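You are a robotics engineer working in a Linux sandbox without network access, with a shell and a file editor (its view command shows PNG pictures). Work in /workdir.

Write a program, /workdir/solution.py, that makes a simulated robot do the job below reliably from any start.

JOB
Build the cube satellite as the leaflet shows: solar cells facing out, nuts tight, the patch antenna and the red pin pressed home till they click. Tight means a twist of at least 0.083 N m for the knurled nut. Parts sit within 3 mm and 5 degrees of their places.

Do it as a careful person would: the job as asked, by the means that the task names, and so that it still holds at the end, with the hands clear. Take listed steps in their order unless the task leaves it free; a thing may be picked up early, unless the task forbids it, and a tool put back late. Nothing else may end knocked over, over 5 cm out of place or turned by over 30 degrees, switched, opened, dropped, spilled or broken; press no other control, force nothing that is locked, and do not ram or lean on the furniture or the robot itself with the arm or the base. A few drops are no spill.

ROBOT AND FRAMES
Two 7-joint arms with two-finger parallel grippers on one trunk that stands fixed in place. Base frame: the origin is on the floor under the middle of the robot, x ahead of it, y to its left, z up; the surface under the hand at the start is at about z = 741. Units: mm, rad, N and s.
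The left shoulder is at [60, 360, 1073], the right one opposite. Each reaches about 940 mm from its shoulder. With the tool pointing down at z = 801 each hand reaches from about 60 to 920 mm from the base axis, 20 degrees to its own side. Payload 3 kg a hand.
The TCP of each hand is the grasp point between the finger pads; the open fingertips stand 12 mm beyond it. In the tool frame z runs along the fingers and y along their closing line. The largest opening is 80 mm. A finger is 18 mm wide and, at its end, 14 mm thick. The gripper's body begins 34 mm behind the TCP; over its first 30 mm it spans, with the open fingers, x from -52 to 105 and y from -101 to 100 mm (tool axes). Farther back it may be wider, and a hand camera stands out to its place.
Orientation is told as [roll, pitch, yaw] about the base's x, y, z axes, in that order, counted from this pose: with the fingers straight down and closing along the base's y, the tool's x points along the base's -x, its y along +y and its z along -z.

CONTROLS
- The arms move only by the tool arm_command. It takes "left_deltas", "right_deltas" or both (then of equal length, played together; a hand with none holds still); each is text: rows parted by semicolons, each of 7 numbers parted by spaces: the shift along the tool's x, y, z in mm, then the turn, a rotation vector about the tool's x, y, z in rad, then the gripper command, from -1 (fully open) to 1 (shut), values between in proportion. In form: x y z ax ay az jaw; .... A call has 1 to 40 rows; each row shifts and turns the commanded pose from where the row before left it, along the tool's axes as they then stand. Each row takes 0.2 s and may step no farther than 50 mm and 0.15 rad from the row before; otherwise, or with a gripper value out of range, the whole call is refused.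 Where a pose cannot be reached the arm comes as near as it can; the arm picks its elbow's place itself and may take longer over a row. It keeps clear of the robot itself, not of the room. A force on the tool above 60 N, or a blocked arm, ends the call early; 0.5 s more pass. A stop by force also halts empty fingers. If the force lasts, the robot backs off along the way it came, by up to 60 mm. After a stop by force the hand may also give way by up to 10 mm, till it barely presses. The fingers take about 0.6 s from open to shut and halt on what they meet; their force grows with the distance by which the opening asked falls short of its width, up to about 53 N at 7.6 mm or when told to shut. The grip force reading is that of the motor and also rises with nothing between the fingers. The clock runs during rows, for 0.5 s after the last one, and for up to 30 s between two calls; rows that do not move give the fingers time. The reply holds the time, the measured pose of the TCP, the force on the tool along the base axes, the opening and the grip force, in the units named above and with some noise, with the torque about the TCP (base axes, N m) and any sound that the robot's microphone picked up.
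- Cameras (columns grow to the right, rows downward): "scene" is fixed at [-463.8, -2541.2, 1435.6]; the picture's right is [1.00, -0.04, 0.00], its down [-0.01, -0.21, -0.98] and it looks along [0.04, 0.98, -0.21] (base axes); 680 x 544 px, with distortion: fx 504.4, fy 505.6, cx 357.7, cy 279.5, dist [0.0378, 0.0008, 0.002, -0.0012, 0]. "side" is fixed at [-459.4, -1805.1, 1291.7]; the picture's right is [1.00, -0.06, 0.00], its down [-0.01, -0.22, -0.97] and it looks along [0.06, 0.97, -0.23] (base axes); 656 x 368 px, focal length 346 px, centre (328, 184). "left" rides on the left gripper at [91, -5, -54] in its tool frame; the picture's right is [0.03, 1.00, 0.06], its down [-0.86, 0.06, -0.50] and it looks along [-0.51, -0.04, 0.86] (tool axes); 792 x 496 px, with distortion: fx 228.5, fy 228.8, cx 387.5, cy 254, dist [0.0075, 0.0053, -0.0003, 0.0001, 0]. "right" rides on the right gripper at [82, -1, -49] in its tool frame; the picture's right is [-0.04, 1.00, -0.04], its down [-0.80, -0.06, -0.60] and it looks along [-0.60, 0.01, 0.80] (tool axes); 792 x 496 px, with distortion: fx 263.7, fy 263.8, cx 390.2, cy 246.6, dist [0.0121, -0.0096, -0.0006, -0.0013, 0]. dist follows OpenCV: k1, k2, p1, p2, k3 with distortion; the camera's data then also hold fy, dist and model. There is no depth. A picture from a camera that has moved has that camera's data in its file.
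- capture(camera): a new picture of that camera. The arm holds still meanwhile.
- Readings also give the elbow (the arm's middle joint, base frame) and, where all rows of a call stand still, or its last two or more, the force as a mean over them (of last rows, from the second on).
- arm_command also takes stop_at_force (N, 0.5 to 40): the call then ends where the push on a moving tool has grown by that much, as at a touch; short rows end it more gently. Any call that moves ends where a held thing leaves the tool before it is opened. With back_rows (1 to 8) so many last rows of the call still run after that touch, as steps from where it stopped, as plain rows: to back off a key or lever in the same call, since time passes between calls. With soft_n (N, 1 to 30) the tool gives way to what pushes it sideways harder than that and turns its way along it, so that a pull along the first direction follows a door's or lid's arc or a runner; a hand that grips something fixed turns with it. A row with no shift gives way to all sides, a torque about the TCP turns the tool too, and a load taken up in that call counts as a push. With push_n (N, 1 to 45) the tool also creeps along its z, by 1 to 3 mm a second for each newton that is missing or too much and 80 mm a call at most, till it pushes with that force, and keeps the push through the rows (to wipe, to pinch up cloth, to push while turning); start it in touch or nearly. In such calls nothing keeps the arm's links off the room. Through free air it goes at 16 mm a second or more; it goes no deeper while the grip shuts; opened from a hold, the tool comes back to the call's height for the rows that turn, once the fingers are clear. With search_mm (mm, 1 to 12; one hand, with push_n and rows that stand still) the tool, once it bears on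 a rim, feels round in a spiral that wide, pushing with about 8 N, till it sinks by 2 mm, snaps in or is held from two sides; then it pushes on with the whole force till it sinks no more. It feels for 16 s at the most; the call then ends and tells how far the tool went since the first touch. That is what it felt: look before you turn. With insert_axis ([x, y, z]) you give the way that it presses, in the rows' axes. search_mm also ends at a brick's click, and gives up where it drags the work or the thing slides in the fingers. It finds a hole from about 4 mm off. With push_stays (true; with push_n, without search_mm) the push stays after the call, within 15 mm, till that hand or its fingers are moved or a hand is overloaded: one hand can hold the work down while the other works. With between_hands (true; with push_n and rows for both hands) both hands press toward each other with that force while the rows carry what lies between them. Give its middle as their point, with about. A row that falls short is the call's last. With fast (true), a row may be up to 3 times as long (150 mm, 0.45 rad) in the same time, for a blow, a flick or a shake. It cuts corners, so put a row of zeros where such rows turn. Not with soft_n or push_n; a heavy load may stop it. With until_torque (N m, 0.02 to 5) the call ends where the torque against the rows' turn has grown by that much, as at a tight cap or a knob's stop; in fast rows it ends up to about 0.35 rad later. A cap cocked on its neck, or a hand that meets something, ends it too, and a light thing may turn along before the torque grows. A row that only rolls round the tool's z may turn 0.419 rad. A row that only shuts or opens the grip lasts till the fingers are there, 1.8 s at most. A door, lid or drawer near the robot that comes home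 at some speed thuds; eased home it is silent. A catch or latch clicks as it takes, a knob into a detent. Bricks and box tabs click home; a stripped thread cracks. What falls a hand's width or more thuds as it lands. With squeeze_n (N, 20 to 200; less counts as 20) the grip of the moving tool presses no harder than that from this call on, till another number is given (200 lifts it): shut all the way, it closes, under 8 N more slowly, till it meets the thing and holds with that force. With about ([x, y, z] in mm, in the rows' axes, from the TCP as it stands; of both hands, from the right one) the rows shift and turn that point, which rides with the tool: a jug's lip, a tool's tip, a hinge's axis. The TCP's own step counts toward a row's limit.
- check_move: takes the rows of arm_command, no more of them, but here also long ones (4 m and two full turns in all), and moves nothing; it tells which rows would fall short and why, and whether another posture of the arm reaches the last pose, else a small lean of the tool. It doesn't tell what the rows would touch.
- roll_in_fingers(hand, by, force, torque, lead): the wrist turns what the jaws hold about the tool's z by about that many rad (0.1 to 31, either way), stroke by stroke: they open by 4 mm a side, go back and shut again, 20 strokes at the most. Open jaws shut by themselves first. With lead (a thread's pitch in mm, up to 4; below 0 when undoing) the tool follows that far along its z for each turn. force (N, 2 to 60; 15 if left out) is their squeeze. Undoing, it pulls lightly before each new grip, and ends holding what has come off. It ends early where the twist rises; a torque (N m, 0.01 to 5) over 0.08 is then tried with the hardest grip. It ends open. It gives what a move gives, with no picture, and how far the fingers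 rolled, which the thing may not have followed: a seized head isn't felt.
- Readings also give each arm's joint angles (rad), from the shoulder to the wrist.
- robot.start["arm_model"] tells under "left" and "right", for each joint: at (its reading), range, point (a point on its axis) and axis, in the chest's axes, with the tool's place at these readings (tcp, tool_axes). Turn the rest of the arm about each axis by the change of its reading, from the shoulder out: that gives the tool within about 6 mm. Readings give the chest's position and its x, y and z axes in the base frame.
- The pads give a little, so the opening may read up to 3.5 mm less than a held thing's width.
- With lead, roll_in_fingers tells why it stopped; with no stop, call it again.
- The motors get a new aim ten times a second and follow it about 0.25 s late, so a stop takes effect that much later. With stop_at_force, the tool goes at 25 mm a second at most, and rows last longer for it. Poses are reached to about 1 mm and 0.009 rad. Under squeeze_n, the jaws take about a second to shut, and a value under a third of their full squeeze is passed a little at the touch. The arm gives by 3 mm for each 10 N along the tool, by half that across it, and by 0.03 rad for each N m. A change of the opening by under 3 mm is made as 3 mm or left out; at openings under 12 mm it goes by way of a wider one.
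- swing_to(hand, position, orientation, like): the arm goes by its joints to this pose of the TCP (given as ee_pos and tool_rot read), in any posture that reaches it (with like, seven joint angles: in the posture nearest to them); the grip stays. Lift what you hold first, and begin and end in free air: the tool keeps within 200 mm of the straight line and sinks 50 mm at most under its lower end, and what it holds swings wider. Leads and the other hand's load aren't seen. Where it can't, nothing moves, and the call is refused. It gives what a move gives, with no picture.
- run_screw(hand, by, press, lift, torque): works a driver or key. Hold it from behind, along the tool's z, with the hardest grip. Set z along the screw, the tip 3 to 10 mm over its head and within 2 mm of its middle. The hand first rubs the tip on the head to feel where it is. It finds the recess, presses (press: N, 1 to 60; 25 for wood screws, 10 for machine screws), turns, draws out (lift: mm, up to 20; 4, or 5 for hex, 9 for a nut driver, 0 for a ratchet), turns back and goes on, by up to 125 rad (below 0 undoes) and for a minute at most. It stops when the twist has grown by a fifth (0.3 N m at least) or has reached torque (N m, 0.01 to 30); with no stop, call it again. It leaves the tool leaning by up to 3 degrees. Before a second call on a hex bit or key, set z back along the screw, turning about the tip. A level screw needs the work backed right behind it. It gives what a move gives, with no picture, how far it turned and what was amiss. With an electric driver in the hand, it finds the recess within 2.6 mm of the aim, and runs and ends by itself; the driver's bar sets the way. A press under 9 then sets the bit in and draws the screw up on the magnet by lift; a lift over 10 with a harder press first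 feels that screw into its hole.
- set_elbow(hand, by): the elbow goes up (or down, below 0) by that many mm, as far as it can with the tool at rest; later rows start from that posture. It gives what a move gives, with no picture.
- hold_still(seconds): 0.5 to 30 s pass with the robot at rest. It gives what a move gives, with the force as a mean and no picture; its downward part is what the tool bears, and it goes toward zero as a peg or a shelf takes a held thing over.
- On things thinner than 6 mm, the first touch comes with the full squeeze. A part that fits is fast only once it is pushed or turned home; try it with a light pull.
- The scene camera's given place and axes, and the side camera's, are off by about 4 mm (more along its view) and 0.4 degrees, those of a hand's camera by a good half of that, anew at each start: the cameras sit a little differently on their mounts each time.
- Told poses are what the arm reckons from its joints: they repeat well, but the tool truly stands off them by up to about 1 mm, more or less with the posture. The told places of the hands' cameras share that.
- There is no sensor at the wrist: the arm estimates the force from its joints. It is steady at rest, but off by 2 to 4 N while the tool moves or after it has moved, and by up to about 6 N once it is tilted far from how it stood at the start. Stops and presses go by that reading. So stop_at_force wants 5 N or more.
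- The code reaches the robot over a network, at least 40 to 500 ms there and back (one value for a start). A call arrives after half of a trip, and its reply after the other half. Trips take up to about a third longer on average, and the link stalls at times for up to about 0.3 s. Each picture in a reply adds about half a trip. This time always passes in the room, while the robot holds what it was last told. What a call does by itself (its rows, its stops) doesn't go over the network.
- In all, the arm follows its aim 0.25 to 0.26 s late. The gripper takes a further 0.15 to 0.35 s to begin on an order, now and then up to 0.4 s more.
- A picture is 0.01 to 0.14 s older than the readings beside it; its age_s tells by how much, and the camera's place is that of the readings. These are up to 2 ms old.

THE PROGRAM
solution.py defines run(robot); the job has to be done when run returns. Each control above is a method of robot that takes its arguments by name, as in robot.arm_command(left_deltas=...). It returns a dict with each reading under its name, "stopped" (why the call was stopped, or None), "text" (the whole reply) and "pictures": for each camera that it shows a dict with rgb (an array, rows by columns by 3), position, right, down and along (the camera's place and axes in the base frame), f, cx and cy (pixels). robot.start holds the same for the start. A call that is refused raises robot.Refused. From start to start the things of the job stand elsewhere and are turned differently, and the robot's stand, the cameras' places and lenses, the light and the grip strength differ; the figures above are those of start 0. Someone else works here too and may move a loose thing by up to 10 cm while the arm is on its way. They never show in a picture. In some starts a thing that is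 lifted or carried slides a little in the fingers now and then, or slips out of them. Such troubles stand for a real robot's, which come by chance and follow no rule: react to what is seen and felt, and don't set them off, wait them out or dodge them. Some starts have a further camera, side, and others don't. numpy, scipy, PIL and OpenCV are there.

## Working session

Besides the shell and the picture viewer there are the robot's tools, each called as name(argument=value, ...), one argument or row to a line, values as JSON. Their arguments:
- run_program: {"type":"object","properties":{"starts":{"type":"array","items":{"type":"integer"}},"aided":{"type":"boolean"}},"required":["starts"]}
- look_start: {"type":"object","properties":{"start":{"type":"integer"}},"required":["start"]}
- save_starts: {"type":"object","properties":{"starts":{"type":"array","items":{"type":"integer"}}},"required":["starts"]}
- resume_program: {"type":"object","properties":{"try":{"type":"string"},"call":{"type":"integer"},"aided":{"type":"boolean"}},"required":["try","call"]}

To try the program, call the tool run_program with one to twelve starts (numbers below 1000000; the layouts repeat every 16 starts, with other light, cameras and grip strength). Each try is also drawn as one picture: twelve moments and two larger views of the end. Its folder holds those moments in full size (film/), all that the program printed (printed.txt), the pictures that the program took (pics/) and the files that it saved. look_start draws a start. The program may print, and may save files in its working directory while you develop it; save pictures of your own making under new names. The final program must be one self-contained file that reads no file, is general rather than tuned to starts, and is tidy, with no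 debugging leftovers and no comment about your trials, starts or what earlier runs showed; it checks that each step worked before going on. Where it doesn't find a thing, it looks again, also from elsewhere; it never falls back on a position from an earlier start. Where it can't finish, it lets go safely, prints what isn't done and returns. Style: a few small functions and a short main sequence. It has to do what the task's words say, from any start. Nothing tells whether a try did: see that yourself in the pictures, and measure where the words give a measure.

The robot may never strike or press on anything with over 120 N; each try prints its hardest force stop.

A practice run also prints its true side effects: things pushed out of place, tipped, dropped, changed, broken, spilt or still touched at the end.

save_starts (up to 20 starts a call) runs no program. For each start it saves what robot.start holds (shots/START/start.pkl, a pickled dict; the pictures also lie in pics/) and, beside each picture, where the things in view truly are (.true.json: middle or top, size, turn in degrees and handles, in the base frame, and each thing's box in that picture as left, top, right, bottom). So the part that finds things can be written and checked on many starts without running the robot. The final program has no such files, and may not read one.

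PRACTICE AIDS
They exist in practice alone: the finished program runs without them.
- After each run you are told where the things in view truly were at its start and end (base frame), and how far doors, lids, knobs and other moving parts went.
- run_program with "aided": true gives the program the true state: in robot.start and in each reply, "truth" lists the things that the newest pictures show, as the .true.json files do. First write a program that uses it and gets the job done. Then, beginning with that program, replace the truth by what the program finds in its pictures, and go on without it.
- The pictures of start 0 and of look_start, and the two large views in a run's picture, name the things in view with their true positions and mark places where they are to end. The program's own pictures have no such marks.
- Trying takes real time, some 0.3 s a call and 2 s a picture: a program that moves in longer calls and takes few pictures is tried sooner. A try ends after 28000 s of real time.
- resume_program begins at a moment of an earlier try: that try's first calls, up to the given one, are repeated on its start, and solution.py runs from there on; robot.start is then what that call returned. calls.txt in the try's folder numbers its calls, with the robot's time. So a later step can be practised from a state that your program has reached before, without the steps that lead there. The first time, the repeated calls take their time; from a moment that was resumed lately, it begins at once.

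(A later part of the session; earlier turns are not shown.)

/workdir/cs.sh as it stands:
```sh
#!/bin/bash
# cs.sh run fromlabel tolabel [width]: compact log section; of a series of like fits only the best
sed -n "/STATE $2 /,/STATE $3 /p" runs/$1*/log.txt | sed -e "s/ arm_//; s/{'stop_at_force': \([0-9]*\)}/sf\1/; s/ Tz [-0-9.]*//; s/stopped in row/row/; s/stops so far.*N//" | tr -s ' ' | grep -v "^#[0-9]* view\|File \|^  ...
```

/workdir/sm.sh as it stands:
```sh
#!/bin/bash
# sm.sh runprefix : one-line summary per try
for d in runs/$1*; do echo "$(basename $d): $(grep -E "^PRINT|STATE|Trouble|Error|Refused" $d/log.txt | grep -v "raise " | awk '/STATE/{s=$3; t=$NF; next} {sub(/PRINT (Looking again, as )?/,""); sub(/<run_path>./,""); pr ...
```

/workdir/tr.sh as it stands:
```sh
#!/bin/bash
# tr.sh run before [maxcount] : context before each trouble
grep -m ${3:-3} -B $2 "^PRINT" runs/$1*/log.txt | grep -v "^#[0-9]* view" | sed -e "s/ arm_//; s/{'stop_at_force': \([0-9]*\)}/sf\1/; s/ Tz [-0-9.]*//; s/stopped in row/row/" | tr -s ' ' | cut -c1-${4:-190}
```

run_program(
  starts=[49,50,51,52],
  aided=true,
)

```text
start 49: the program ran to its end; ended at 1092 s after 412 calls; force stops 0; side effects: none; picture: runs/030_start49/film.png
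truly, at the start (base frame, mm): satellite frame middle [641.0, 29.0, 812.0], turned -172.0 degrees; battery board middle [814.0, 366.0, 768.0], turned 49.0 degrees; spacer bar middle [734.0, -138.0, 767.0], turned -72.0 degrees; spacer bar middle [743.0, -183.0, 767.0], turned -98.0 degrees; computer board middle [777.0, 506.0, 768.0], turned -169.0 degrees; spacer bar middle [782.0, -231.0, 767.0], turned 111.0 degrees; spacer bar middle [769.0, -269.0, 767.0], turned 128.0 degrees; radio board middle [700.0, 311.0, 761.0], turned -114.0 degrees; antenna deck middle [670.0, 446.0, 777.0], turned -69.0 degrees; solar panel middle [798.0, 31.0, 800.0], turned -86.0 degrees; solar panel middle [832.0, 33.0, 800.0], turned -86.0 degrees; solar panel middle [866.0, 35.0, 800.0], turned -86.0 degrees; solar panel middle [901.0, 37.0, 800.0], turned -86.0 degrees; knurled nut middle [680.0, -147.0, 761.0], turned -99.0 degrees; knurled nut middle [670.0, -204.0, 761.0], turned -104.0 degrees; knurled nut middle [704.0, -237.0, 761.0], turned 151.0 degrees
truly, at the end (base frame, mm): satellite frame middle [658.0, -60.0, 812.0], turned -156.0 degrees; battery board middle [657.0, -60.0, 785.0], turned -156.0 degrees; spacer bar middle [630.0, -77.0, 816.0], turned 24.0 degrees; spacer bar middle [687.0, -46.0, 786.0], turned 24.0 degrees; computer board middle [658.0, -60.0, 815.0], turned -156.0 degrees; spacer bar middle [687.0, -46.0, 816.0], turned -156.0 degrees; spacer bar middle [630.0, -77.0, 786.0], turned -156.0 degrees; radio board middle [658.0, -60.0, 837.0], turned -156.0 degrees; antenna deck middle [657.0, -60.0, 856.0], turned -156.0 degrees; solar panel middle [638.0, -18.0, 812.0], turned -156.0 degrees; solar panel middle [615.0, -79.0, 812.0],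 turned -66.0 degrees; solar panel middle [677.0, -102.0, 812.0], turned 24.0 degrees; solar panel middle [699.0, -41.0, 812.0], turned 114.0 degrees; knurled nut middle [720.0, -431.0, 758.0], turned -99.0 degrees; knurled nut middle [699.0, -74.0, 870.0], turned -39.0 degrees; knurled nut middle [642.0, -104.0, 870.0], turned -138.0 degrees
part, self.seat)
    ~~~~~~~~~~~~~~~~~~~^^^^^^^^^^^^^^^^^
  File "solution.py", line 829, in build_in
    self.loose.remove(part)
    ~~~~~~~~~~~~~~~~~^^^^^^
ValueError: list.remove(x): x not in list

start 50: the program ran to its end; ended at 1582 s after 524 calls; force stops 0; side effects: none; picture: runs/030_start50/film.png
truly, at the start (base frame, mm): satellite frame middle [837.0, 9.0, 797.0], turned -30.0 degrees; battery board middle [873.0, 294.0, 754.0], turned -13.0 degrees; spacer bar middle [809.0, -275.0, 753.0], turned 68.0 degrees; spacer bar middle [810.0, -304.0, 753.0], turned -116.0 degrees; computer board middle [857.0, 419.0, 754.0], turned -151.0 degrees; spacer bar middle [815.0, -338.0, 753.0], turned -109.0 degrees; spacer bar middle [800.0, -401.0, 753.0], turned -147.0 degrees; radio board middle [770.0, 246.0, 747.0], turned 104.0 degrees; antenna deck middle [741.0, 400.0, 763.0], turned 93.0 degrees; solar panel middle [707.0, -152.0, 785.0], turned -100.0 degrees; solar panel middle [740.0, -158.0, 785.0], turned -100.0 degrees; solar panel middle [773.0, -164.0, 785.0], turned -100.0 degrees; solar panel middle [806.0, -169.0, 785.0], turned -100.0 degrees; knurled nut middle [749.0, -239.0, 748.0], turned 167.0 degrees; knurled nut middle [711.0, -315.0, 748.0], turned -73.0 degrees; knurled nut middle [736.0, -338.0, 748.0], turned 24.0 degrees
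truly, at the end (base frame, mm): satellite frame middle [667.0, 19.0, 797.0], turned -9.0 degrees; battery board middle [667.0, 19.0, 771.0], turned -9.0 degrees; spacer bar middle [636.0, 24.0, 800.0], turned -9.0 degrees; spacer bar middle [699.0, 18.0, 772.0], turned 171.0 degrees; computer board middle [667.0, 19.0, 799.0], turned -9.0 degrees; spacer bar middle [699.0, 18.0, 800.0], turned -9.0 degrees; spacer bar middle [636.0, 24.0, 772.0], turned -9.0 degrees; radio board middle [667.0, 19.0, 822.0], turned -9.0 degrees; antenna deck middle [667.0, 19.0, 839.0], turned -9.0 degrees; solar panel middle [660.0, -26.0, 797.0], turned -9.0 degrees; solar panel middle [674.0, 64.0, 797.0], turned 171.0 degrees; solar panel middle [623.0, 26.0, 797.0], turned -99.0 degrees; solar panel middle [711.0, 12.0, 797.0], turned 81.0 degrees; knurled nut middle [694.0, -11.0, 853.0], turned 56.0 degrees; knurled nut middle [640.0, 52.0, 853.0], turned -158.0 degrees; knurled nut middle [631.0, -5.0, 853.0], turned -60.0 degrees
done

start 51: the program ran to its end; ended at 1150 s after 416 calls; force stops 0; side effects: none; picture: runs/030_start51/film.png
truly, at the start (base frame, mm): satellite frame middle [782.0, 80.0, 809.0], turned -107.0 degrees; battery board middle [788.0, -414.0, 765.0], turned -172.0 degrees; spacer bar middle [792.0, 275.0, 765.0], turned 147.0 degrees; spacer bar middle [755.0, 303.0, 765.0], turned -180.0 degrees; computer board middle [789.0, -287.0, 765.0], turned 130.0 degrees; spacer bar middle [713.0, 297.0, 765.0], turned -21.0 degrees; spacer bar middle [659.0, 287.0, 765.0], turned -180.0 degrees; radio board middle [646.0, -399.0, 759.0], turned -42.0 degrees; antenna deck middle [668.0, -274.0, 775.0], turned -93.0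 degrees; solar panel middle [732.0, -65.0, 797.0], turned -101.0 degrees; solar panel middle [765.0, -72.0, 797.0], turned -101.0 degrees; solar panel middle [798.0, -79.0, 797.0], turned -101.0 degrees; solar panel middle [831.0, -85.0, 797.0], turned -101.0 degrees; knurled nut middle [800.0, 349.0, 760.0], turned 58.0 degrees; knurled nut middle [753.0, 365.0, 760.0], turned -104.0 degrees; knurled nut middle [700.0, 354.0, 760.0], turned -12.0 degrees
truly, at the end (base frame, mm): satellite frame middle [654.0, 105.0, 809.0], turned -98.0 degrees; battery board middle [653.0, 105.0, 782.0], turned -98.0 degrees; spacer bar middle [653.0, 73.0, 812.0], turned -98.0 degrees; spacer bar middle [658.0, 137.0, 812.0], turned 82.0 degrees; computer board middle [654.0, 105.0, 811.0], turned -98.0 degrees; spacer bar middle [653.0, 73.0, 784.0], turned 82.0 degrees; radio board middle [653.0, 105.0, 833.0], turned -98.0 degrees; antenna deck middle [654.0, 105.0, 851.0], turned -97.0 degrees; solar panel middle [609.0, 111.0, 809.0], turned -98.0 degrees; solar panel middle [647.0, 60.0, 809.0], turned -8.0 degrees; solar panel middle [660.0, 150.0, 808.0], turned 172.0 degrees; solar panel middle [698.0, 98.0, 808.0], turned 82.0 degrees; knurled nut middle [753.0, 365.0, 760.0], turned -104.0 degrees; knurled nut middle [700.0, 354.0, 760.0], turned -12.0 degrees; knurled nut middle [686.0, 132.0, 865.0], turned -170.0 degrees; patch antenna middle [736.0, 416.0, 757.0], turned 53.0 degrees
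part, self.seat)
    ~~~~~~~~~~~~~~~~~~~^^^^^^^^^^^^^^^^^
  File "solution.py", line 829, in build_in
    self.loose.remove(part)
    ~~~~~~~~~~~~~~~~~^^^^^^
ValueError: list.remove(x): x not in list

start 52: the program ran to its end; ended at 2191 s after 628 calls; force stops 0; side effects: none; picture: runs/030_start52/film.png
truly, at the start (base frame, mm): satellite frame middle [668.0, 68.0, 792.0], turned 22.0 degrees; battery board middle [735.0, 299.0, 750.0], turned 101.0 degrees; spacer bar middle [765.0, -185.0, 749.0], turned 128.0 degrees; spacer bar middle [769.0, -242.0, 749.0], turned -1.0 degrees; computer board middle [724.0, 412.0, 750.0], turned -169.0 degrees; spacer bar middle [831.0, -268.0, 749.0], turned 130.0 degrees; spacer bar middle [861.0, -296.0, 749.0], turned 105.0 degrees; radio board middle [598.0, 287.0, 743.0], turned 76.0 degrees; antenna deck middle [600.0, 404.0, 759.0], turned 51.0 degrees; solar panel middle [752.0, -47.0, 781.0], turned -73.0 degrees; solar panel middle [784.0, -38.0, 781.0], turned -73.0 degrees; solar panel middle [815.0, -28.0, 781.0], turned -73.0 degrees; solar panel middle [846.0, -19.0, 781.0], turned -73.0 degrees; knurled nut middle [722.0, -246.0, 744.0], turned 103.0 degrees; knurled nut middle [740.0, -301.0, 744.0], turned -123.0 degrees; knurled nut middle [767.0, -337.0, 744.0], turned 2.0 degrees
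truly, at the end (base frame, mm): satellite frame middle [626.0, 101.0, 792.0], turned -6.0 degrees; battery board middle [626.0, 102.0, 766.0], turned -6.0 degrees; computer board middle [626.0, 102.0, 794.0], turned -6.0 degrees; radio board middle [626.0, 102.0, 816.0], turned -6.0 degrees; antenna deck middle [626.0, 101.0, 833.0], turned -6.0 degrees; solar panel middle [621.0, 58.0, 792.0], turned -6.0 degrees; solar panel middle [630.0, 145.0, 792.0], turned 174.0 degrees; solar panel middle [582.0, 106.0, 792.0], turned -96.0 degrees; solar panel middle [669.0, 97.0, 792.0], turned 84.0 degrees; knurled nut middle [598.0, 132.0, 847.0], turned 51.0 degrees; knurled nut middle [660.0, 130.0, 847.0], turned -4.0 degrees; knurled nut middle [592.0, 76.0, 847.0], turned -55.0 degrees; knurled nut middle [654.0, 74.0, 847.0], turned -97.0 degrees; patch antenna middle [626.0, 101.0, 856.0], turned -4.0 degrees; safety pin middle [622.0, 68.0, 848.0], turned -120.0 degrees; pink kit tray middle [671.0, 350.0, 738.0], turned -88.0 degrees
done
```

```bash
cd /workdir && ./sm.sh 030; grep -c swin runs/030*/log.txt; ./cs.sh 030_start50 step14 step17 230
```

```text
030_start49: [step12] Trouble: the arm did not get to its goal; [step12] ValueError: list.remove(x): x not in list; real 1516
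030_start50: [step17] done; real 2695
030_start51: [survey] Trouble: the frame is not where it was expected; [step11] Trouble: the arm did not get to its goal; [step11] Trouble: the arm did not get to its goal; [step11] Trouble: the arm did not get to its goal; [step11] ValueError: list.remove(x): x not in list; real 713
030_start52: [rack] Trouble: the antenna deck is not where it was expected; [step17] done; real 4099
runs/030_start49/log.txt:0
runs/030_start50/log.txt:1
runs/030_start51/log.txt:2
runs/030_start52/log.txt:3
=== STATE step14 call 408 t 577.6 1209.3 real 2041
#409 r [ 747.7 -240.1 806.2] F [-0.6 1.3 0.2] w 45.1 0.1 q0.8,0.1 
 fit 395 follow knurled nut [67] sup 0.62 at [ 748.68 -240.04 739.36] 0.0 moved [-0.08 0.07 0.01] [ 0. -0. -0.]
#411 r [ 748. -240.1 786.3] F [-1.1 1.1 0.6] w 23.1 0.2 q0.8,0.1 
#412 r sf10 [ 748.5 -239.8 760.9] F [-0.3 0.3 1.7] w 23.1 0.0 q0.9,0.1 
#413 r {'squeeze_n': 200} [ 748.5 -239.8 761.1] F [-0.1 0.5 1.7] w 14.3 46.1 q0.9,0.1 
#414 r [695.4 -8.3 900. ] F [-0.9 0.4 0.5] w 14.3 45.7 q0.7,0.2 
 fit 396 firm knurled nut [68] sup 0.65 at [695.52 -8.02 878.6 ] -6.5 moved [0.34 0.59 0.06] [-0.04 0.03 0. ]
 fit 403 follow frame [68] sup 0.53 at [666.01 18.58 735.33] -8.0 moved [-0.03 -1.61 0.04] [-0. -0. -1.17]
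 fit 410 best_slid knurled nut [68] sup 0.63 at [693.81 -9.39 879.59] -6.5 moved [-0.18 0.06 0.99] [ 0.76 -0.9 0. ]
#416 r [693.7 -11.4 888.2] F [-1.5 1. -1.3] w 14.3 45.9 q0.8,0.2 
#417 r sf12 [694.2 -11.6 870.2] F [-1. -0.7 -1.3] w 14.3 46.2 q0.8,0.2 
#418 r [693.8 -11.5 871.3] F [-1.1 -0.7 -0.2] w 23.1 0.1 q0.8,0.2 
#419 r [693.5 -11.5 921. ] F [ 0.6 0.7 -0.4] w 23.1 0.0 q0.7,0.2 
#420 r [693.5 -11.5 920.9] F [ 0.6 0.7 -0.3] w 79.9 0.0 q0.7,0.2 
#421 r [693.7 -10.5 914.9] F [-0.9 1.2 0.4] w 79.9 0.1 q0.8,0.5 
 fit 421 follow frame [69] sup 0.59 at [665.84 18.22 735.23] -8.4 moved [-0.12 -0.39 -0.1 ] [-0. -0. -0.39]
#423 r [694. -11.2 884.7] F [ 0.3 1. -0.8] w 21.6 0.0 q0.8,0.6 
#424 r sf10 [693.8 -10.4 866.8] F [-1.7 -1.5 0.5] w 21.6 0.1 q0.9,0.6 
#425 r {'squeeze_n': 20} [693.9 -10.6 866.9] F [-1.9 -1.4 0.5] w 14.5 18.0 q0.9,0.6 
#426 r {'squeeze_n': 20} [694.5 -10.9 867.4] F [-0.6 0.2 -0.2] w 21.3 0.0 q0.9,0.5 
#427 r [694.3 -10.8 867.2] F [-0.9 0.4 -0.2] w 21.3 0.0 q0.9,0.5 
#428 r [693.1 -11.4 866. ] F [-0.2 1.6 0.6] w 21.3 0.0 q0.9,0.5 
#429 r {'squeeze_n': 20} [693.1 -11.6 866. ] F [-1.5 1.4 -0.6] w 20.7 0.0 q0.9,0.5 
#430 r [693.1 -11.6 865.9] F [-0.6 1.1 0. ] w 20.7 0.0 q0.9,0.5 
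#431 r {'squeeze_n': 20} [693.1 -11.4 866.3] F [-1.5 0.1 -0.6] w 20.9 0.1 q0.9,0.6 
#432 r [693.2 -11.5 866.2] F [-1.4 0.1 0.1] w 20.9 0.0 q0.9,0.6 
#433 r {'squeeze_n': 20} [694.1 -11.9 865.7] F [-0.4 1.2 0. ] w 20.7 0.0 q0.9,0.5 
#434 r [693.9 -11.5 865.9] F [-1.4 0.7 0.1] w 20.7 0.1 q0.9,0.5 
#435 r roll {'by': 1.15, 'force': 20, 'torque': 0.13, 'lead': 0.75} [693.8 -11.4 865.8] F [-1.3 1.3 -1.3] w 24.6 0.0 q0.8,0.3 fingers rolled: 1.152 | strokes: 2
#436 r [693.9 -11.3 866.6] F [-1.2 -0.7 -0.1] w 20.7 0.0 q0.9,0.5 
#437 r roll {'by': 1.15, 'force': 20, 'torque': 0.13, 'lead': 0.75} [693.9 -11.5 866.5] F [-0.4 1.5 -0.3] w 24.6 0.1 q0.8,0.3 fingers rolled: 1.152 | strokes: 2
#438 r [693.3 -10.8 866.3] F [-0.5 0.7 -0.5] w 20.7 0.1 q0.9,0.5 
#439 r roll {'by': 1.15, 'force': 20, 'torque': 0.13, 'lead': 0.75} [694.3 -10.3 866.1] F [0.4 0. 0.4] w 24.6 0.1 q0.8,0.3 fingers rolled: 1.152 | strokes: 2
#440 r [692.9 -11.4 866.1] F [-1.3 -0.4 1.4] w 20.7 0.0 q0.9,0.5 
#441 r roll {'by': 1.15, 'force': 20, 'torque': 0.13, 'lead': 0.75} [694. -10.7 866.1] F [-1.8 0.1 1.2] w 24.6 0.1 q0.8,0.3 fingers rolled: 1.152 | strokes: 2
#442 r [692.9 -11. 866. ] F [-0.3 1.6 -0.2] w 20.7 0.0 q0.9,0.5 
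#443 r roll {'by': 1.15, 'force': 20, 'torque': 0.13, 'lead': 0.75} [694.2 -9.7 865.8] F [-1.7 0.8 1.7] w 24.6 0.1 q0.8,0.3 fingers rolled: 1.152 | strokes: 2
#444 r [693.6 -11.3 866.9] F [0. 1.1 0.5] w 20.7 0.1 q0.9,0.5 
#445 r roll {'by': 1.15, 'force': 20, 'torque': 0.13, 'lead': 0.75} [693.5 -11.6 866.7] F [-2.2 0.3 0.6] w 24.6 0.0 q0.8,0.3 fingers rolled: 1.152 | strokes: 2
#446 r [693.6 -11.7 865.7] F [-1.2 1.9 -0.9] w 20.7 0.0 q0.9,0.5 
#447 r roll {'by': 1.15, 'force': 20, 'torque': 0.13, 'lead': 0.75} [694. -11.2 865.6] F [-2.5 1. 0. ] w 24.6 0.2 q0.8,0.3 fingers rolled: 1.152 | strokes: 2
#448 r [693.6 -11.6 866.5] F [-1.4 0.3 0.8] w 20.7 0.1 q0.9,0.5 
#449 r roll {'by': 1.15, 'force': 20, 'torque': 0.13, 'lead': 0.75} [694.2 -11.1 866.4] F [-0.5 0. 0. ] w 24.6 0.1 q0.8,0.3 fingers rolled: 1.152 | strokes: 2
#450 r [692.9 -11.8 866. ] F [-0.9 0.6 1.4] w 20.7 0.1 q0.9,0.5 
#451 r roll {'by': 1.15, 'force': 20, 'torque': 0.13, 'lead': 0.75} [693.6 -11.5 866.4] F [-1.5 0.2 -1.2] w 24.6 0.0 q0.8,0.3 fingers rolled: 1.152 | strokes: 2
#452 r [693.3 -11.2 866.7] F [-1.5 1. -0.1] w 20.7 0.1 q0.9,0.5 
#453 r roll {'by': 1.15, 'force': 20, 'torque': 0.13, 'lead': 0.75} [693. -11.8 867. ] F [-1.8 0.3 -0.1] w 24.6 0.1 q0.8,0.5 fingers rolled: 0.367 | strokes: 2 | stopped: the twist at the wrist rose to the torque asked for
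#454 r [693.9 -11.2 866.4] F [-0.8 1.9 -0.2] w 20.7 0.2 q0.9,0.5 
#455 r roll {'by': 1.15, 'force': 20, 'torque': 0.13, 'lead': 0.75} [694.3 -11.9 866.2] F [-1.9 1.3 0.4] w 24.6 0.1 q0.9,0.5 fingers rolled: 0.017 | strokes: 2 | stopped: the twist at the wrist rose to the torque asked for
#456 r [693.1 -10.5 866.5] F [-0.6 0. -0.2] w 20.7 0.1 q0.9,0.5 
#457 r {'squeeze_n': 200} [693.4 -10.6 866. ] F [-0.4 -0.3 -1. ] w 21.1 0.1 q0.8,0.5 
#458 r [693.3 -10.6 896.3] F [-1. 0.6 -0.3] w 21.1 0.0 q0.8,0.5 
 true satellite frame [666.0, 19.0, 797.0] -9.0 0 [735.0, 858.0]
 true knurled nut [693.0, -10.0, 853.0] 56.0 0 [845.0, 861.0]
 true knurled nut [640.0, 53.0, 853.0] -158.0 0 [845.0, 861.0]
 true knurled nut [630.0, -4.0, 853.0] -60.0 0 [845.0, 861.0]
=== STATE step15 call 458 t 577.6 1428.3 real 2463
#459 r [ 693. -11.5 1000.3] F [-0.1 0.6 0.3] w 21.1 0.0 q0.7,0.5 
#460 r [ 419.2 -480.3 1079.5] F [-0.9 0.8 0.2] w 21.1 0.0 q-0.5,0.2 
#461 l [692. 135.8 793.4] F [ 2.3 -1.2 -1.3] w 71.9 0.0 q0.8,0.2 
 fit 422 follow red pin [70] sup 0.70 at [693.25 135.77 735.36] -16.0 moved [ 0.84 -0.04 -0. ] [ 0. -0. 1.19]
#463 l [693.5 136. 773.5] F [ 1.3 0.2 -1.5] w 49.9 0.0 q0.8,0.1 
#464 l sf10 [693.3 135.8 748.6] F [ 1.1 1.5 -1.8] w 49.9 0.0 q0.9,0.1 
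#465 l {'squeeze_n': 200} [693.4 135.9 748.5] F [ 1.2 1.5 -1.8] w 41.4 46.0 q0.9,0.1 
#466 l [669.8 169.2 767.1] F [ 2.2 0.3 -0.7] w 41.4 46.0 q0.8,0.3 
#467 l sf10 [670.6 169.5 748.4] F [-0.9 0.5 2.1] w 41.4 46.6 q0.8,0.3 
#468 l [670.5 169.5 748.3] F [-1.2 0.5 1. ] w 50.4 0.0 q0.8,0.3 
#469 l [670.3 169.1 798.7] F [ 0.6 -0.1 -2.6] w 50.4 0.1 q0.7,0.3 
#470 l [669.6 169.4 798.4] F [ 0.8 0. -2.3] w 80.1 0.0 q0.7,0.3 
 fit 425 follow red pin [71] sup 0.68 at [668.25 167.66 735.47] -62.3 moved [ 1.25 -2.64 -0.01] [ 0. -0. -0.07]
#472 l [663. 177.3 834. ] F [ 1.1 1.4 -3.2] w 44.0 0.0 q0.6,0.3 
#473 l [663.2 178.3 796.1] F [ 2.6 1.8 -4.1] w 44.0 0.0 q0.7,0.3 
 fit 427 follow red pin [72] sup 0.62 at [667.7 168.65 735.47] -61.3 moved [-1.13 -0.03 -0. ] [-0. 0. 0.94]
#475 l [661.8 178.6 776.5] F [ 2.1 2. -3.4] w 22.0 0.0 q0.7,0.3 
#476 l sf10 [661.9 178.4 750.9] F [ 1.4 2. -4.6] w 22.0 0.0 q0.8,0.2 
#477 l {'squeeze_n': 200} [661.9 178.4 750.8] F [ 1.3 2. -4.6] w 11.9 46.1 q0.8,0.2 
#478 l [653.1 -19.7 901.5] F [ 0.5 -1.8 -0.6] w 11.9 46.4 q1.0,-1.0 
 fit 428 firm red pin [73] sup 0.60 at [667.35 -13.39 890.18] 101.5 moved [-0.01 -0.6 0.05] [ 0.23 0.01 -0.24]
 fit 430 follow frame [73] sup 0.39 at [666.41 20.23 735.9 ] -8.3 moved [0.27 2.07 0.67] [-0. 0. 0.12]
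 fit 442 best_slid red pin [73] sup 0.61 at [667.07 -13.66 888.84] -163.8 moved [ 0.25 -0.45 -0.44] [ 0.14 -0.54 -0.26]
#480 l [653.2 -17.6 891.8] F [ 1.6 0.6 -1.3] w 11.9 45.9 q1.0,-1.0 
#481 l sf12 [653.2 -18.1 881.7] F [ 3.2 -0.9 -2.1] w 11.9 46.4 q1.0,-1.0 row 1 (left hand): FORCE
#482 l [653.3 -18.1 903. ] F [-0.3 0.3 -1.9] w 11.9 45.8 q1.0,-1.0 
 fit 452 firm red pin [74] sup 0.60 at [667.43 -12.15 891.72] -107.6 moved [-0.09 0.01 -0.06] [ 0.03 -0. -0.03]
 fit 454 follow frame [74] sup 0.54 at [667.16 19.66 736.2 ] -9.2 moved [ 0.82 -0.45 0.3 ] [-0. 0. -0.9]
#484 r [ 753.8 -200.1 958.6] F [-0.1 -0.3 1.8] w 21.1 0.1 q0.9,0.4 
#486 r [ 419.3 -480.8 1079.3] F [ 0.4 1.4 -1.4] w 21.1 0.0 q-0.5,0.2 
 fit 464 watch frame [75] sup 0.49 at [667.16 19.66 736.2 ] -9.2 moved [-0. 0. -0.] [ 0. -0. -0.]
 fit 465 firm red pin [74, 75] sup 0.42 at [667.53 -12.05 891.77] -106.4 moved [-0.15 -0.04 -0.19] [ 0.03 0. -0.03]
 fit 467 best_slid red pin [74, 75] sup 0.50 at [668.52 -11.61 891.82] -136.3 moved [-0.19 -0.09 -1.27] [ 0.03 -0.4 -0.01]
#487 l [652.5 -18.8 891.4] F [ 2.3 0.3 -0.2] w 11.9 45.9 q1.0,-1.0 
#488 l sf12 [652.8 -18.5 872. ] F [ 0. -0.5 5.5] w 11.9 45.9 q1.0,-1.0 
#489 l [652.8 -18.4 872. ] F [ 0.7 -0.7 -0.2] w 21.8 0.1 q1.0,-1.0 
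#490 l [652.5 -18.9 919.7] F [-0.8 0.4 -3.1] w 21.8 0.2 q0.9,-1.0 
#491 l [652.6 -18.9 919.7] F [-0.9 0.4 -3. ] w 80.1 0.1 q0.9,-1.0 
#492 l [652.6 -19.4 999.7] F [ 1.1 3.1 -2.1] w 0.0 35.3 q0.8,-1.1 
#493 l [ 419.7 479.2 1080.7] F [-1.3 -0.3 -0.1] w 0.0 35.3 q0.7,-2.5 
#494 l swin {'position': [420.0, 480.0, 1080.0], 'orientation': [0.0, -2.220446049250313e-16, 0.0], 'like': [0.017, -0.204, 0.073, 2.32, 0.017, 1.025, 0.08]} [ 419.2 480.2 1079.7] F [ 1.7 -1.5 -1.3] w 0.0 35.4 q-0.5,-0.1 
#495 l [662.4 -14.6 948.4] F [ 2.1 0.9 -1.2] w 0.0 35.1 q0.6,0.2 
#496 l [662.3 -14.7 948.3] F [ 0.7 -0.4 -0.5] w 0.0 35.2 q0.6,0.2 
#497 l sf8 [662.2 -14.8 892.6] F [1.4 1.7 0. ] w 0.0 35.8 q0.7,0.2 row 2 (left hand): FORCE
#498 l sf15 [662. -14.7 887.3] F [ 1.8 -0.8 -1.5] w 0.0 35.5 q0.7,0.2 heard: snap | row 1 (left hand): FORCE
#499 l [661.5 -14.5 889.7] F [ 2.1 0.9 -1.9] w 0.0 35.8 q0.7,0.2 
#500 l [661.6 -14.7 948.2] F [ 0.7 -0.9 -3.1] w 0.0 35.5 q0.6,0.2 
#501 l [662.1 -14.4 948. ] F [ 0.5 -0.5 -2. ] w 79.4 0.0 q0.6,0.2 
 true satellite frame [667.0, 19.0, 797.0] -9.0 0 [735.0, 858.0]
=== STATE step16 call 501 t 1534.5 1503.0 real 2643
#502 l [ 661.6 -14.6 1000. ] F [ 2.3 -0.5 -1.5] w 79.4 0.2 q0.6,0.3 
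#503 l [ 420.1 479.9 1080.9] F [ 0.8 -0.2 -0.4] w 79.4 0.1 q-0.5,-0.1 
#504 r [ 673.4 -304.8 800.2] F [-1. -0.7 0.3] w 54.1 0.2 q0.6,0.3 
 fit 479 follow patch antenna [76] sup 0.81 at [ 674.04 -306.31 739.55] 80.4 moved [ 0.16 -0.27 0.09] [-0. -0. -0.43]
#506 r [ 673.8 -306.8 779. ] F [-1.8 1.3 1.6] w 32.1 0.0 q0.7,0.3 
#507 r sf10 [ 673.8 -306.5 753.7] F [-1.8 -0.3 -0.2] w 32.1 0.1 q0.7,0.3 
#508 r {'squeeze_n': 200} [ 673.8 -306.6 753.8] F [-1.6 -0.4 -0.1] w 23.5 46.0 q0.7,0.3 
#509 r [666.9 19.4 898.3] F [-1.1 1.4 2. ] w 23.5 46.4 q0.8,0.6 
 fit 480 firm patch antenna [77] sup 0.58 at [666.87 19.68 883.9 ] 170.7 moved [ 0.23 0.02 -0.05] [ 0.06 -0.02 -0.24]
 fit 482 follow frame [77] sup 0.47 at [667.72 18.5 735.85] -9.3 moved [ 0.74 -1.06 -0.35] [-0. -0. -0.07]
 fit 496 best_slid patch antenna [77] sup 0.60 at [666.86 19.69 883.82] 170.7 moved [0.25 0. 2.88] [ 0.42 -0.1 -0.21]
#511 r [668.1 17.9 884.7] F [-2.1 2.1 0. ] w 23.5 45.7 q0.8,0.6 
#512 r sf12 [668. 18.7 875.5] F [-3.4 -1.5 9.6] w 23.5 45.8 q0.9,0.6 
#513 r [667.9 18.8 875.5] F [0.1 0.6 1.1] w 32.6 0.1 q0.9,0.6 
#514 r [667.9 18.1 920.6] F [0.3 0. 0.8] w 32.6 0.0 q0.8,0.7 
#515 r [667.8 18.2 920.4] F [ 0.3 -0.1 0.9] w 79.9 0.2 q0.8,0.7 
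#516 r [667.5 19. 941.9] F [-1.2 0.2 -1.5] w 0.0 35.8 q0.7,0.5 
#517 r [667.4 19. 941.8] F [-1. 0.4 -1.6] w 0.0 36.0 q0.7,0.5 
#518 r sf8 [667.1 18.5 882.8] F [-1.2 -0.6 0.3] w 0.0 35.1 q0.8,0.5 row 3 (right hand): FORCE
#519 r sf15 [667.1 18.4 881.8] F [-1.3 -0.4 -1.5] w 0.0 35.4 q0.8,0.5 heard: snap | row 1 (right hand): FORCE
#520 r [667.1 18.6 885.5] F [-1. 0.1 -2. ] w 0.0 35.6 q0.8,0.5 
#521 r [667.9 18.7 941.8] F [-0.1 -0.4 0.6] w 0.0 35.6 q0.7,0.6 
#522 r [667.9 18.7 941.8] F [-0.1 -0.3 0.5] w 79.6 0.0 q0.7,0.6 
 true satellite frame [667.0, 19.0, 797.0] -9.0 0 [735.0, 858.0]
 true antenna deck [667.0, 19.0, 839.0] -9.0 0 [816.0, 863.0]
=== STATE step17 call 522 t 1539.3 1577.7 real 2695
```

View /workdir/runs/030_start50/film.png

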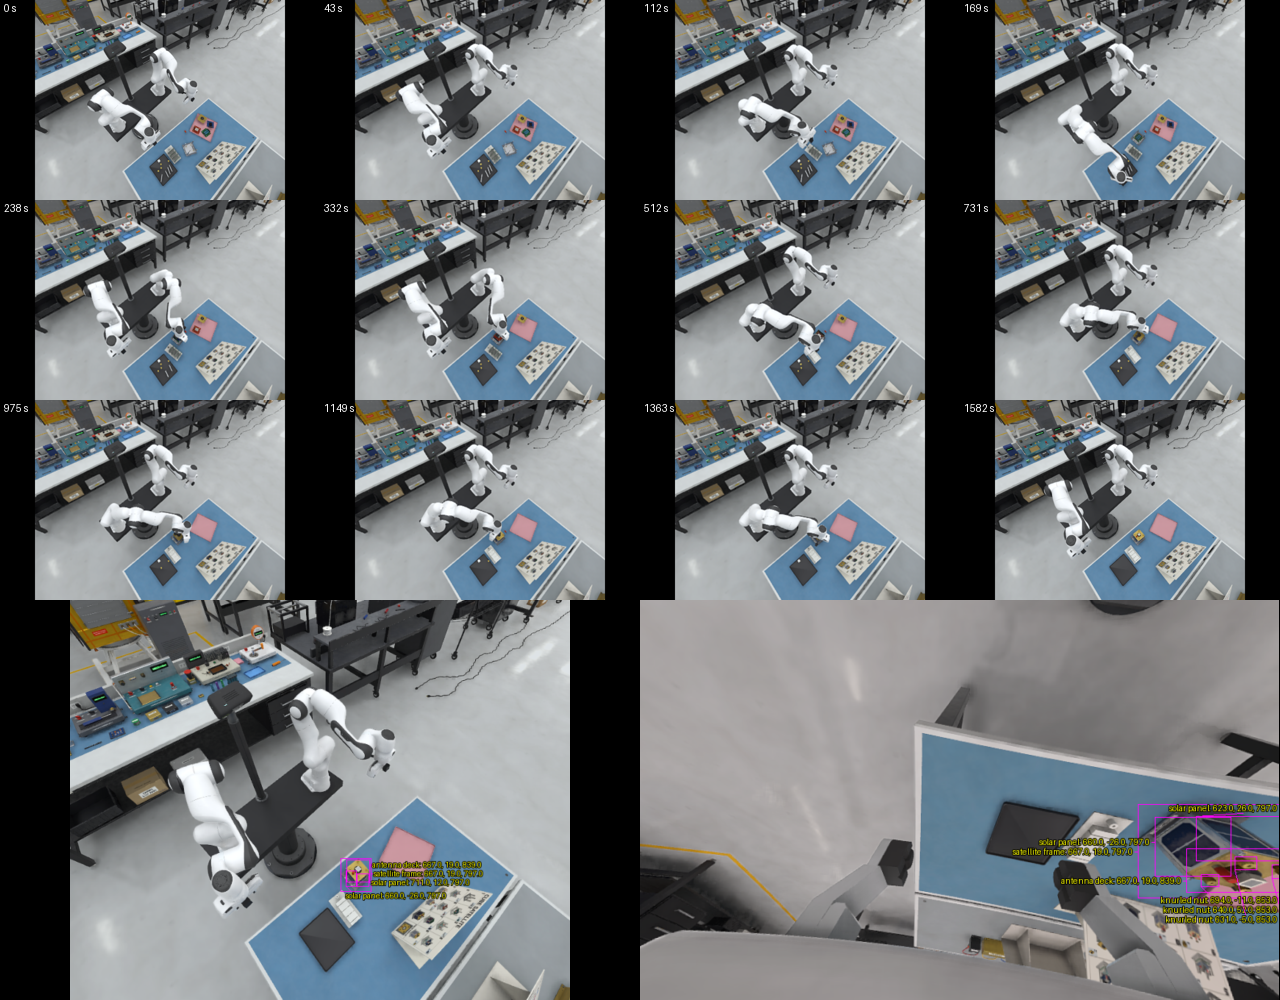

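```bash
cd /workdir && ./tr.sh 030_start49 16 1 220; echo; ./cs.sh 030_start51 step11 step12 200 | head -90
```

```text
#369 r [639. -92.2 932. ] F [-1. -0.5 0.3] w 79.6 0.1 q0.4,0.3 
 fit 363 follow frame [71] sup 0.69 at [656.12 -49.52 749.35] -157.4 moved [-0.39 -0.06 0.01] [ 0. 0. -0.11]
 fit 364 follow frame [71] sup 0.69 at [656.13 -49.56 749.36] -157.4 moved [-0.39 -0.02 0.02] [ 0. 0. -0.09]
#371 r [639.2 -92.7 900.8] F [-1.4 -0.7 1.2] w 21.1 0.1 q0.5,0.4 
#372 r sf10 [639.4 -92.6 882.6] F [-0.5 -2.3 0.6] w 21.1 0.0 q0.5,0.4 
#373 r {'squeeze_n': 20} [639.2 -92.7 882.5] F [-0.9 -1.7 1. ] w 14.6 20.6 q0.5,0.4 
#374 r {'squeeze_n': 20} [639.1 -92.1 882.7] F [-1.7 -0.9 0. ] w 21.1 0.0 q0.5,0.4 
#375 r [639.2 -92.4 882.5] F [-1.2 -1. 0.5] w 21.1 0.2 q0.5,0.4 
#376 r {'squeeze_n': 20} [638.7 -91.9 882.4] F [-2. 0.5 0.3] w 20.9 0.6 q0.5,0.4 
#377 r [638.8 -92. 882.4] F [-2.4 0.7 -0.4] w 21.1 0.7 q0.5,0.4 
#378 r {'squeeze_n': 20} [639.5 -94.4 883.6] F [-1.4 -5. 3. ] w 21.4 2.6 q0.5,0.4 
#379 r [639.5 -94.3 883.6] F [-0.6 -3.9 2.6] w 21.2 2.1 q0.5,0.4 
#380 r [639.5 -94.3 883.5] F [-0.7 -6.1 4. ] w 21.2 2.5 q0.5,0.4 
#381 r [639.5 -93.9 883.5] F [ -2.6 -10.3 6.7] w 21.2 2.0 q0.5,0.4 
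#382 r [640.6 -91.8 883.1] F [ 2.9 -6.2 5. ] w 21.1 0.6 q0.5,0.4 
PRINT Trouble: the arm did not get to its goal

=== STATE step11 call 281 t 556.1 608.6 real 713
#282 r [649.5 70.3 999.9] F [-0.7 -1.3 0.6] w 79.9 0.1 q0.6,0.1 
#283 r [ 419.8 -480.1 1079.7] F [-1.1 -0.5 0.2] w 79.9 0.0 q-0.6,-0.3 
#284 l [668.4 355.7 818.6] F [-1.8 1.2 -0.2] w 44.9 0.1 q0.6,0.2 
 fit 342 follow knurled nut [67] sup 0.91 at [670.31 357.36 751.77] 0.0 moved [0.51 0.46 0. ] [-0. -0. -0.]
#286 l [669.8 358. 798.7] F [-1. 2.2 1.9] w 22.8 0.1 q0.6,0.2 
#287 l sf10 [670.2 357.7 774.3] F [-1.5 2.1 1.3] w 22.8 0.0 q0.7,0.2 
#288 l {'squeeze_n': 200} [670.2 357.7 774.3] F [-1.4 2. 1.2] w 13.6 50.8 q0.7,0.2 
#289 l [679.4 99.9 913.7] F [-2.2 1.8 1.8] w 13.6 50.7 q0.6,0.6 
 fit 343 firm knurled nut [68] sup 0.83 at [679.84 99.43 891.25] -92.3 moved [0.57 0.47 0.03] [-0.01 0.07 -0. ]
 fit 345 follow frame [68] sup 0.78 at [649.32 70.74 747.43] -92.2 moved [-1.53 -0.61 -0.03] [ 0. -0. -0.16]
 fit 351 best_slid knurled nut [68] sup 0.83 at [679.83 101.39 892.16] -92.3 moved [-0.09 0.37 3.9 ] [-0.31 -1.79 -0.01]
#291 l [679.4 102.1 901.6] F [-0.4 0.5 1.5] w 13.6 51.5 q0.6,0.6 
#292 l sf12 [679.3 101. 883.5] F [-5. 0.8 9.9] w 13.6 50.7 q0.7,0.6 
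#293 l [679.3 101. 883.5] F [-1.7 1.3 2.1] w 23.8 0.1 q0.7,0.6 
#294 l [679.1 101.9 929. ] F [-1.5 2.4 0.2] w 23.8 0.1 q0.6,0.6 
#295 l [679.1 101.9 928.9] F [-1.6 2.3 0.2] w 79.9 0.1 q0.6,0.6 
#296 l [678.9 101.5 927.2] F [-1.4 3. 1.9] w 79.9 0.0 q0.7,0.7 
 fit 358 follow frame [69] sup 0.65 at [649.56 70.52 747.31] -91.9 moved [ 0.21 0.25 -0.12] [-0. 0. 0.26]
#298 l [679.7 100.8 896.4] F [0.2 0.8 2.6] w 20.7 0.0 q0.7,0.6 
#299 l sf10 [680.4 101.2 878.4] F [0.3 2.2 2.6] w 20.7 0.1 q0.7,0.5 
#300 l {'squeeze_n': 20} [679.3 101.4 877.8] F [-2.4 3.7 3.6] w 14.3 18.8 q0.7,0.5 
#301 l {'squeeze_n': 20} [680.1 101.6 878.5] F [-2.2 2.1 2.4] w 20.7 0.0 q0.7,0.5 
#302 l [679.9 101.4 878.2] F [-3. 1.7 1.6] w 20.7 0.0 q0.7,0.6 
#303 l {'squeeze_n': 20} [679.9 101.2 878. ] F [-0.7 1.9 0.7] w 20.7 0.1 q0.7,0.6 
#304 l [680.1 101.5 878. ] F [-0.7 3. 0.4] w 20.7 0.1 q0.7,0.6 
#305 l {'squeeze_n': 20} [679.9 102.3 877.7] F [-1.5 2.8 1.7] w 20.7 0.1 q0.7,0.6 
#306 l [679.8 101. 877.7] F [-1.9 3.7 1.7] w 20.7 0.0 q0.7,0.6 
#307 l {'squeeze_n': 20} [680. 101.7 878.2] F [-0.9 1.7 0.4] w 21.4 0.0 q0.7,0.5 
#308 l [679.8 101.2 878.1] F [-1.6 2.8 0.9] w 21.4 0.1 q0.7,0.5 
#309 l roll {'by': 1.15, 'force': 20, 'torque': 0.13, 'lead': 0.75} [680.2 103.1 878.3] F [-2. 1.1 2.9] w 24.5 0.0 q0.7,0.7 fingers rolled: 1.152 | strokes: 2
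#310 l [679.4 101.3 878.1] F [0.5 0.2 1.8] w 20.7 0.0 q0.7,0.5 
#311 l roll {'by': 1.15, 'force': 20, 'torque': 0.13, 'lead': 0.75} [680.1 103.2 878.1] F [-0.4 1.4 0.9] w 24.5 0.1 q0.7,0.6 fingers rolled: 1.152 | strokes: 2
#312 l [679.7 101.4 878.8] F [-2.9 3.1 2.1] w 21.4 0.1 q0.6,0.4 
#313 l roll {'by': 1.15, 'force': 20, 'torque': 0.13, 'lead': 0.75} [679.4 104.2 877.9] F [-1.1 2.7 1.3] w 24.8 0.1 q0.7,0.6 fingers rolled: 1.152 | strokes: 2
#314 l [679.5 101.5 877.8] F [0.1 2.6 0.1] w 20.7 0.4 q0.6,0.4 
#315 l roll {'by': 1.15, 'force': 20, 'torque': 0.13, 'lead': 0.75} [679.2 104.5 877.8] F [-0.6 1.3 2.2] w 24.1 0.0 q0.7,0.6 fingers rolled: 1.152 | strokes: 2
#316 l [679.3 102.2 878.5] F [0. 4.6 1.1] w 21.8 0.6 q0.6,0.4 
#317 l [679.3 102.2 878.5] F [0.3 4.6 0.9] w 21.4 1.3 q0.6,0.4 
#318 l roll {'by': 1.15, 'force': 20, 'torque': 0.13, 'lead': 0.75} [678.2 105.7 878.2] F [-1.3 2.6 1.4] w 24.5 0.0 q0.7,0.6 fingers rolled: 1.152 | strokes: 2
#319 l [679.5 103.2 878.6] F [-2. 6.2 2. ] w 20.7 1.7 q0.6,0.4 
#320 l [679.4 102. 879.1] F [-1.6 8.7 4.5] w 20.7 0.6 q0.6,0.4 
#321 l [679.8 101.6 878.8] F [-4.4 7.8 4.3] w 20.7 1.7 q0.6,0.4 
#322 l roll {'by': 1.15, 'force': 20, 'torque': 0.13, 'lead': 0.75} [678.7 106.4 878.4] F [-1.3 1.7 -0.2] w 24.5 0.0 q0.7,0.6 fingers rolled: 1.152 | strokes: 2
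#323 l [679.2 103.4 878.4] F [-1.7 6.9 2.8] w 21.8 0.6 q0.6,0.4 
#324 l [679.3 101.7 879.4] F [-2.3 9.1 3.8] w 21.8 1.3 q0.6,0.4 
#325 l [679.8 101.3 879. ] F [-2.1 9.2 2.7] w 21.8 1.2 q0.6,0.4 
#326 l roll {'by': 1.15, 'force': 20, 'torque': 0.13, 'lead': 0.75} [680.2 105.6 877.8] F [-1.6 0.8 1.6] w 24.5 0.0 q0.7,0.6 fingers rolled: 1.152 | strokes: 2
#327 l [680.7 104.2 878.5] F [ 1.3 3.3 -0.8] w 21.4 3.4 q0.6,0.4 
#328 l [680.8 102.2 879.6] F [1.9 6.3 3.8] w 21.4 3.4 q0.6,0.4 
#329 l [680. 101.8 879.6] F [3.7 8.5 5.5] w 21.4 3.1 q0.6,0.4 
#330 l [680. 101.6 879.5] F [ 2.8 10.4 8.5] w 21.4 4.0 q0.6,0.4 
PRINT Trouble: the arm did not get to its goal
#331 l [680.9 395.1 977.1] F [-2.5 2.6 0.3] w 20.7 0.0 q0.5,0.0 
#333 l [ 676.8 118.8 1001. ] F [-1.7 0.7 -0.1] w 20.7 0.0 q0.6,0.2 
#335 l [ 420.2 480.6 1079.8] F [-1. 2. 0.5] w 20.7 0.1 q-0.5,-0.2 
#336 r [ 682.8 -304.5 981.6] F [ 0.5 0.2 -1.6] w 79.9 0.1 q0.5,-0.1 
#338 r [ 675.3 -24.5 1001.5] F [ 0.5 0. -1.9] w 79.9 0.1 q0.8,0.0 
#340 r [ 420. -480.7 1080.3] F [-0.5 -0.8 -1.4] w 79.9 0.1 q-0.6,-0.4 
#341 l [679.6 110. 927.6] F [-0.4 2.4 0.8] w 20.7 0.1 q0.5,0.1 
 fit 361 follow frame [74] sup 0.64 at [650.01 79.57 747.01] -91.8 moved [-0.13 0.2 -0.06] [-0. -0. -0.1]
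#343 l [680. 111. 895.8] F [-1.3 2.4 3.4] w 20.7 0.1 q0.6,0.0 
#344 l sf10 [679.9 110.9 878.2] F [-0.4 1.2 0.2] w 20.7 0.1 q0.6,0.0 
#345 l {'squeeze_n': 20} [679.8 111. 878.2] F [-0.2 0.9 0.7] w 14.6 19.3 q0.6,0.0 
#346 l {'squeeze_n': 20} [680.2 110.5 877.8] F [-0.2 1.2 2.4] w 20.7 0.1 q0.6,-0.0 
#347 l [680.1 110.5 877.6] F [0.7 0.3 2.1] w 20.7 0.1 q0.6,-0.0 
#348 l {'squeeze_n': 20} [680.1 110.8 878. ] F [-1.2 1.7 1.2] w 21.1 0.0 q0.6,-0.0 
#349 l [680. 110.7 878. ] F [-0.5 1.3 1.4] w 21.1 0.0 q0.6,-0.0 
#350 l {'squeeze_n': 20} [680.2 110.3 878. ] F [-1.2 1.9 0.2] w 21.1 0.1 q0.6,-0.0 
#351 l [680.1 110.4 878. ] F [-1.5 2. 0.6] w 21.1 0.1 q0.6,-0.0 
#352 l {'squeeze_n': 20} [680.4 113.4 879.3] F [-2.7 6.2 4.1] w 21.1 2.0 q0.6,-0.0 
#353 l [680.4 113.3 879.2] F [-2.4 5.8 4.1] w 20.7 1.9 q0.6,-0.0 
#354 l [680.2 111.3 880. ] F [-2. 9. 8.9] w 20.7 1.3 q0.6,-0.0 
#355 l [680.6 111.7 878.9] F [-1.3 9. 9.3] w 20.7 0.2 q0.6,0.0 
#356 l [680.5 110.6 879.3] F [-1.1 9.8 11.2] w 20.7 0.0 q0.6,0.0 
PRINT Trouble: the arm did not get to its goal
#357 l [680.3 293.4 977.2] F [-2.1 0.2 2.9] w 20.7 0.1 q0.5,-0.3 
#358 l [682.3 299.5 982.1] F [-1. 2.1 2.3] w 20.7 0.0 q0.5,-0.3 
#360 l [ 675.9 19.9 1002.1] F [-1.5 1.4 2.6] w 20.7 0.1 q0.8,-0.2 
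#362 l [ 419.7 480.2 1078.3] F [-1.1 0. 0.8] w 20.7 0.0 q-0.6,-0.5 
#363 r [ 682.7 -405.3 982.3] F [ 0.4 0.9 -1.2] w 79.9 0.0 q0.5,-0.3 
#365 r [ 675.4 -124.7 1002.1] F [ 1.5 -0.9 -1.3] w 79.9 0.1 q0.6,-0.2 
#367 r [ 419.8 -479.8 1080.6] F [-0.1 -1.7 -2.2] w 79.9 0.0 q-0.6,-0.4 
#368 l [680.6 120.7 926.2] F [-0.5 2. 2.3] w 20.7 0.1 q0.5,-0.4 
 fit 363 follow frame [79] sup 0.68 at [650.67 91.12 747.33] -93.1 moved [ 0.02 -0.09 0.05] [ 0. -0. -0.16]
#370 l [681.6 121.1 897.1] F [-0.6 1.4 3. ] w 20.7 0.0 q0.6,-0.5 
#371 l [681.4 121.1 897.1] F [-0.7 1.5 2.9] w 20.7 0.0 q0.6,-0.5 
#372 l sf10 [680.8 121.6 878.4] F [-1.2 0.5 1.1] w 20.7 0.1 q0.6,-0.5 
#373 l {'squeeze_n': 20} [681.3 121.6 878.4] F [-1.4 0.5 1.4] w 14.6 19.4 q0.6,-0.5 
#374 l {'squeeze_n': 20} [681. 121.4 878.2] F [-2.1 1.7 0.6] w 21.1 0.0 q0.6,-0.5 
```

```bash
cd /workdir && grep STATE runs/030_start5[02]/log.txt | cut -d: -f2 | awk '{printf "%s:%s ", $3,$NF} END{print ""}'; ls runs/030_start52; cat runs/030_start52/printed.txt | tail -5; tail -30 runs/030_start52/calls.txt | cut -c1-150
```

```text
survey:106 arranged:177 step0:199 step1:225 step2:247 step3:275 step4:302 step5:339 step6:368 step7:422 step8:472 step9:518 step10:567 rack:584 step11:620 step12:1151 step13:1638 step14:2041 step15:2463 step16:2643 step17:2695 survey:107 arranged:178 step0:206 step1:242 step2:265 step3:295 step4:323 step5:348 step6:379 step7:451 step8:536 step9:609 step10:691 rack:713 step11:822 step12:1929 step13:2516 step14:3231 step15:3974 step16:4066 step17:4099 
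calls.txt
film
film.png
log.pkl
log.txt
pics
printed.txt
solution.py
states.pkl
done
599 2131.7 s arm_command
600 2133.6 s arm_command
601 2135.0 s arm_command
602 2137.0 s arm_command
603 2140.3 s arm_command
604 2141.5 s arm_command
605 2145.1 s arm_command
606 2146.8 s arm_command
607 2148.0 s arm_command
608 2149.4 s arm_command
609 2151.3 s arm_command
610 2155.1 s arm_command
611 2155.4 s capture
612 2156.8 s arm_command
613 2158.8 s arm_command
614 2160.2 s arm_command
615 2164.8 s arm_command
616 2165.2 s capture
617 2167.7 s arm_command
618 2169.3 s arm_command
619 2171.1 s arm_command
620 2172.5 s arm_command
621 2174.5 s arm_command
622 2176.7 s arm_command
623 2177.9 s arm_command
624 2181.6 s arm_command
625 2183.0 s arm_command
626 2184.8 s arm_command
627 2186.3 s arm_command
628 2190.5 s arm_command
```

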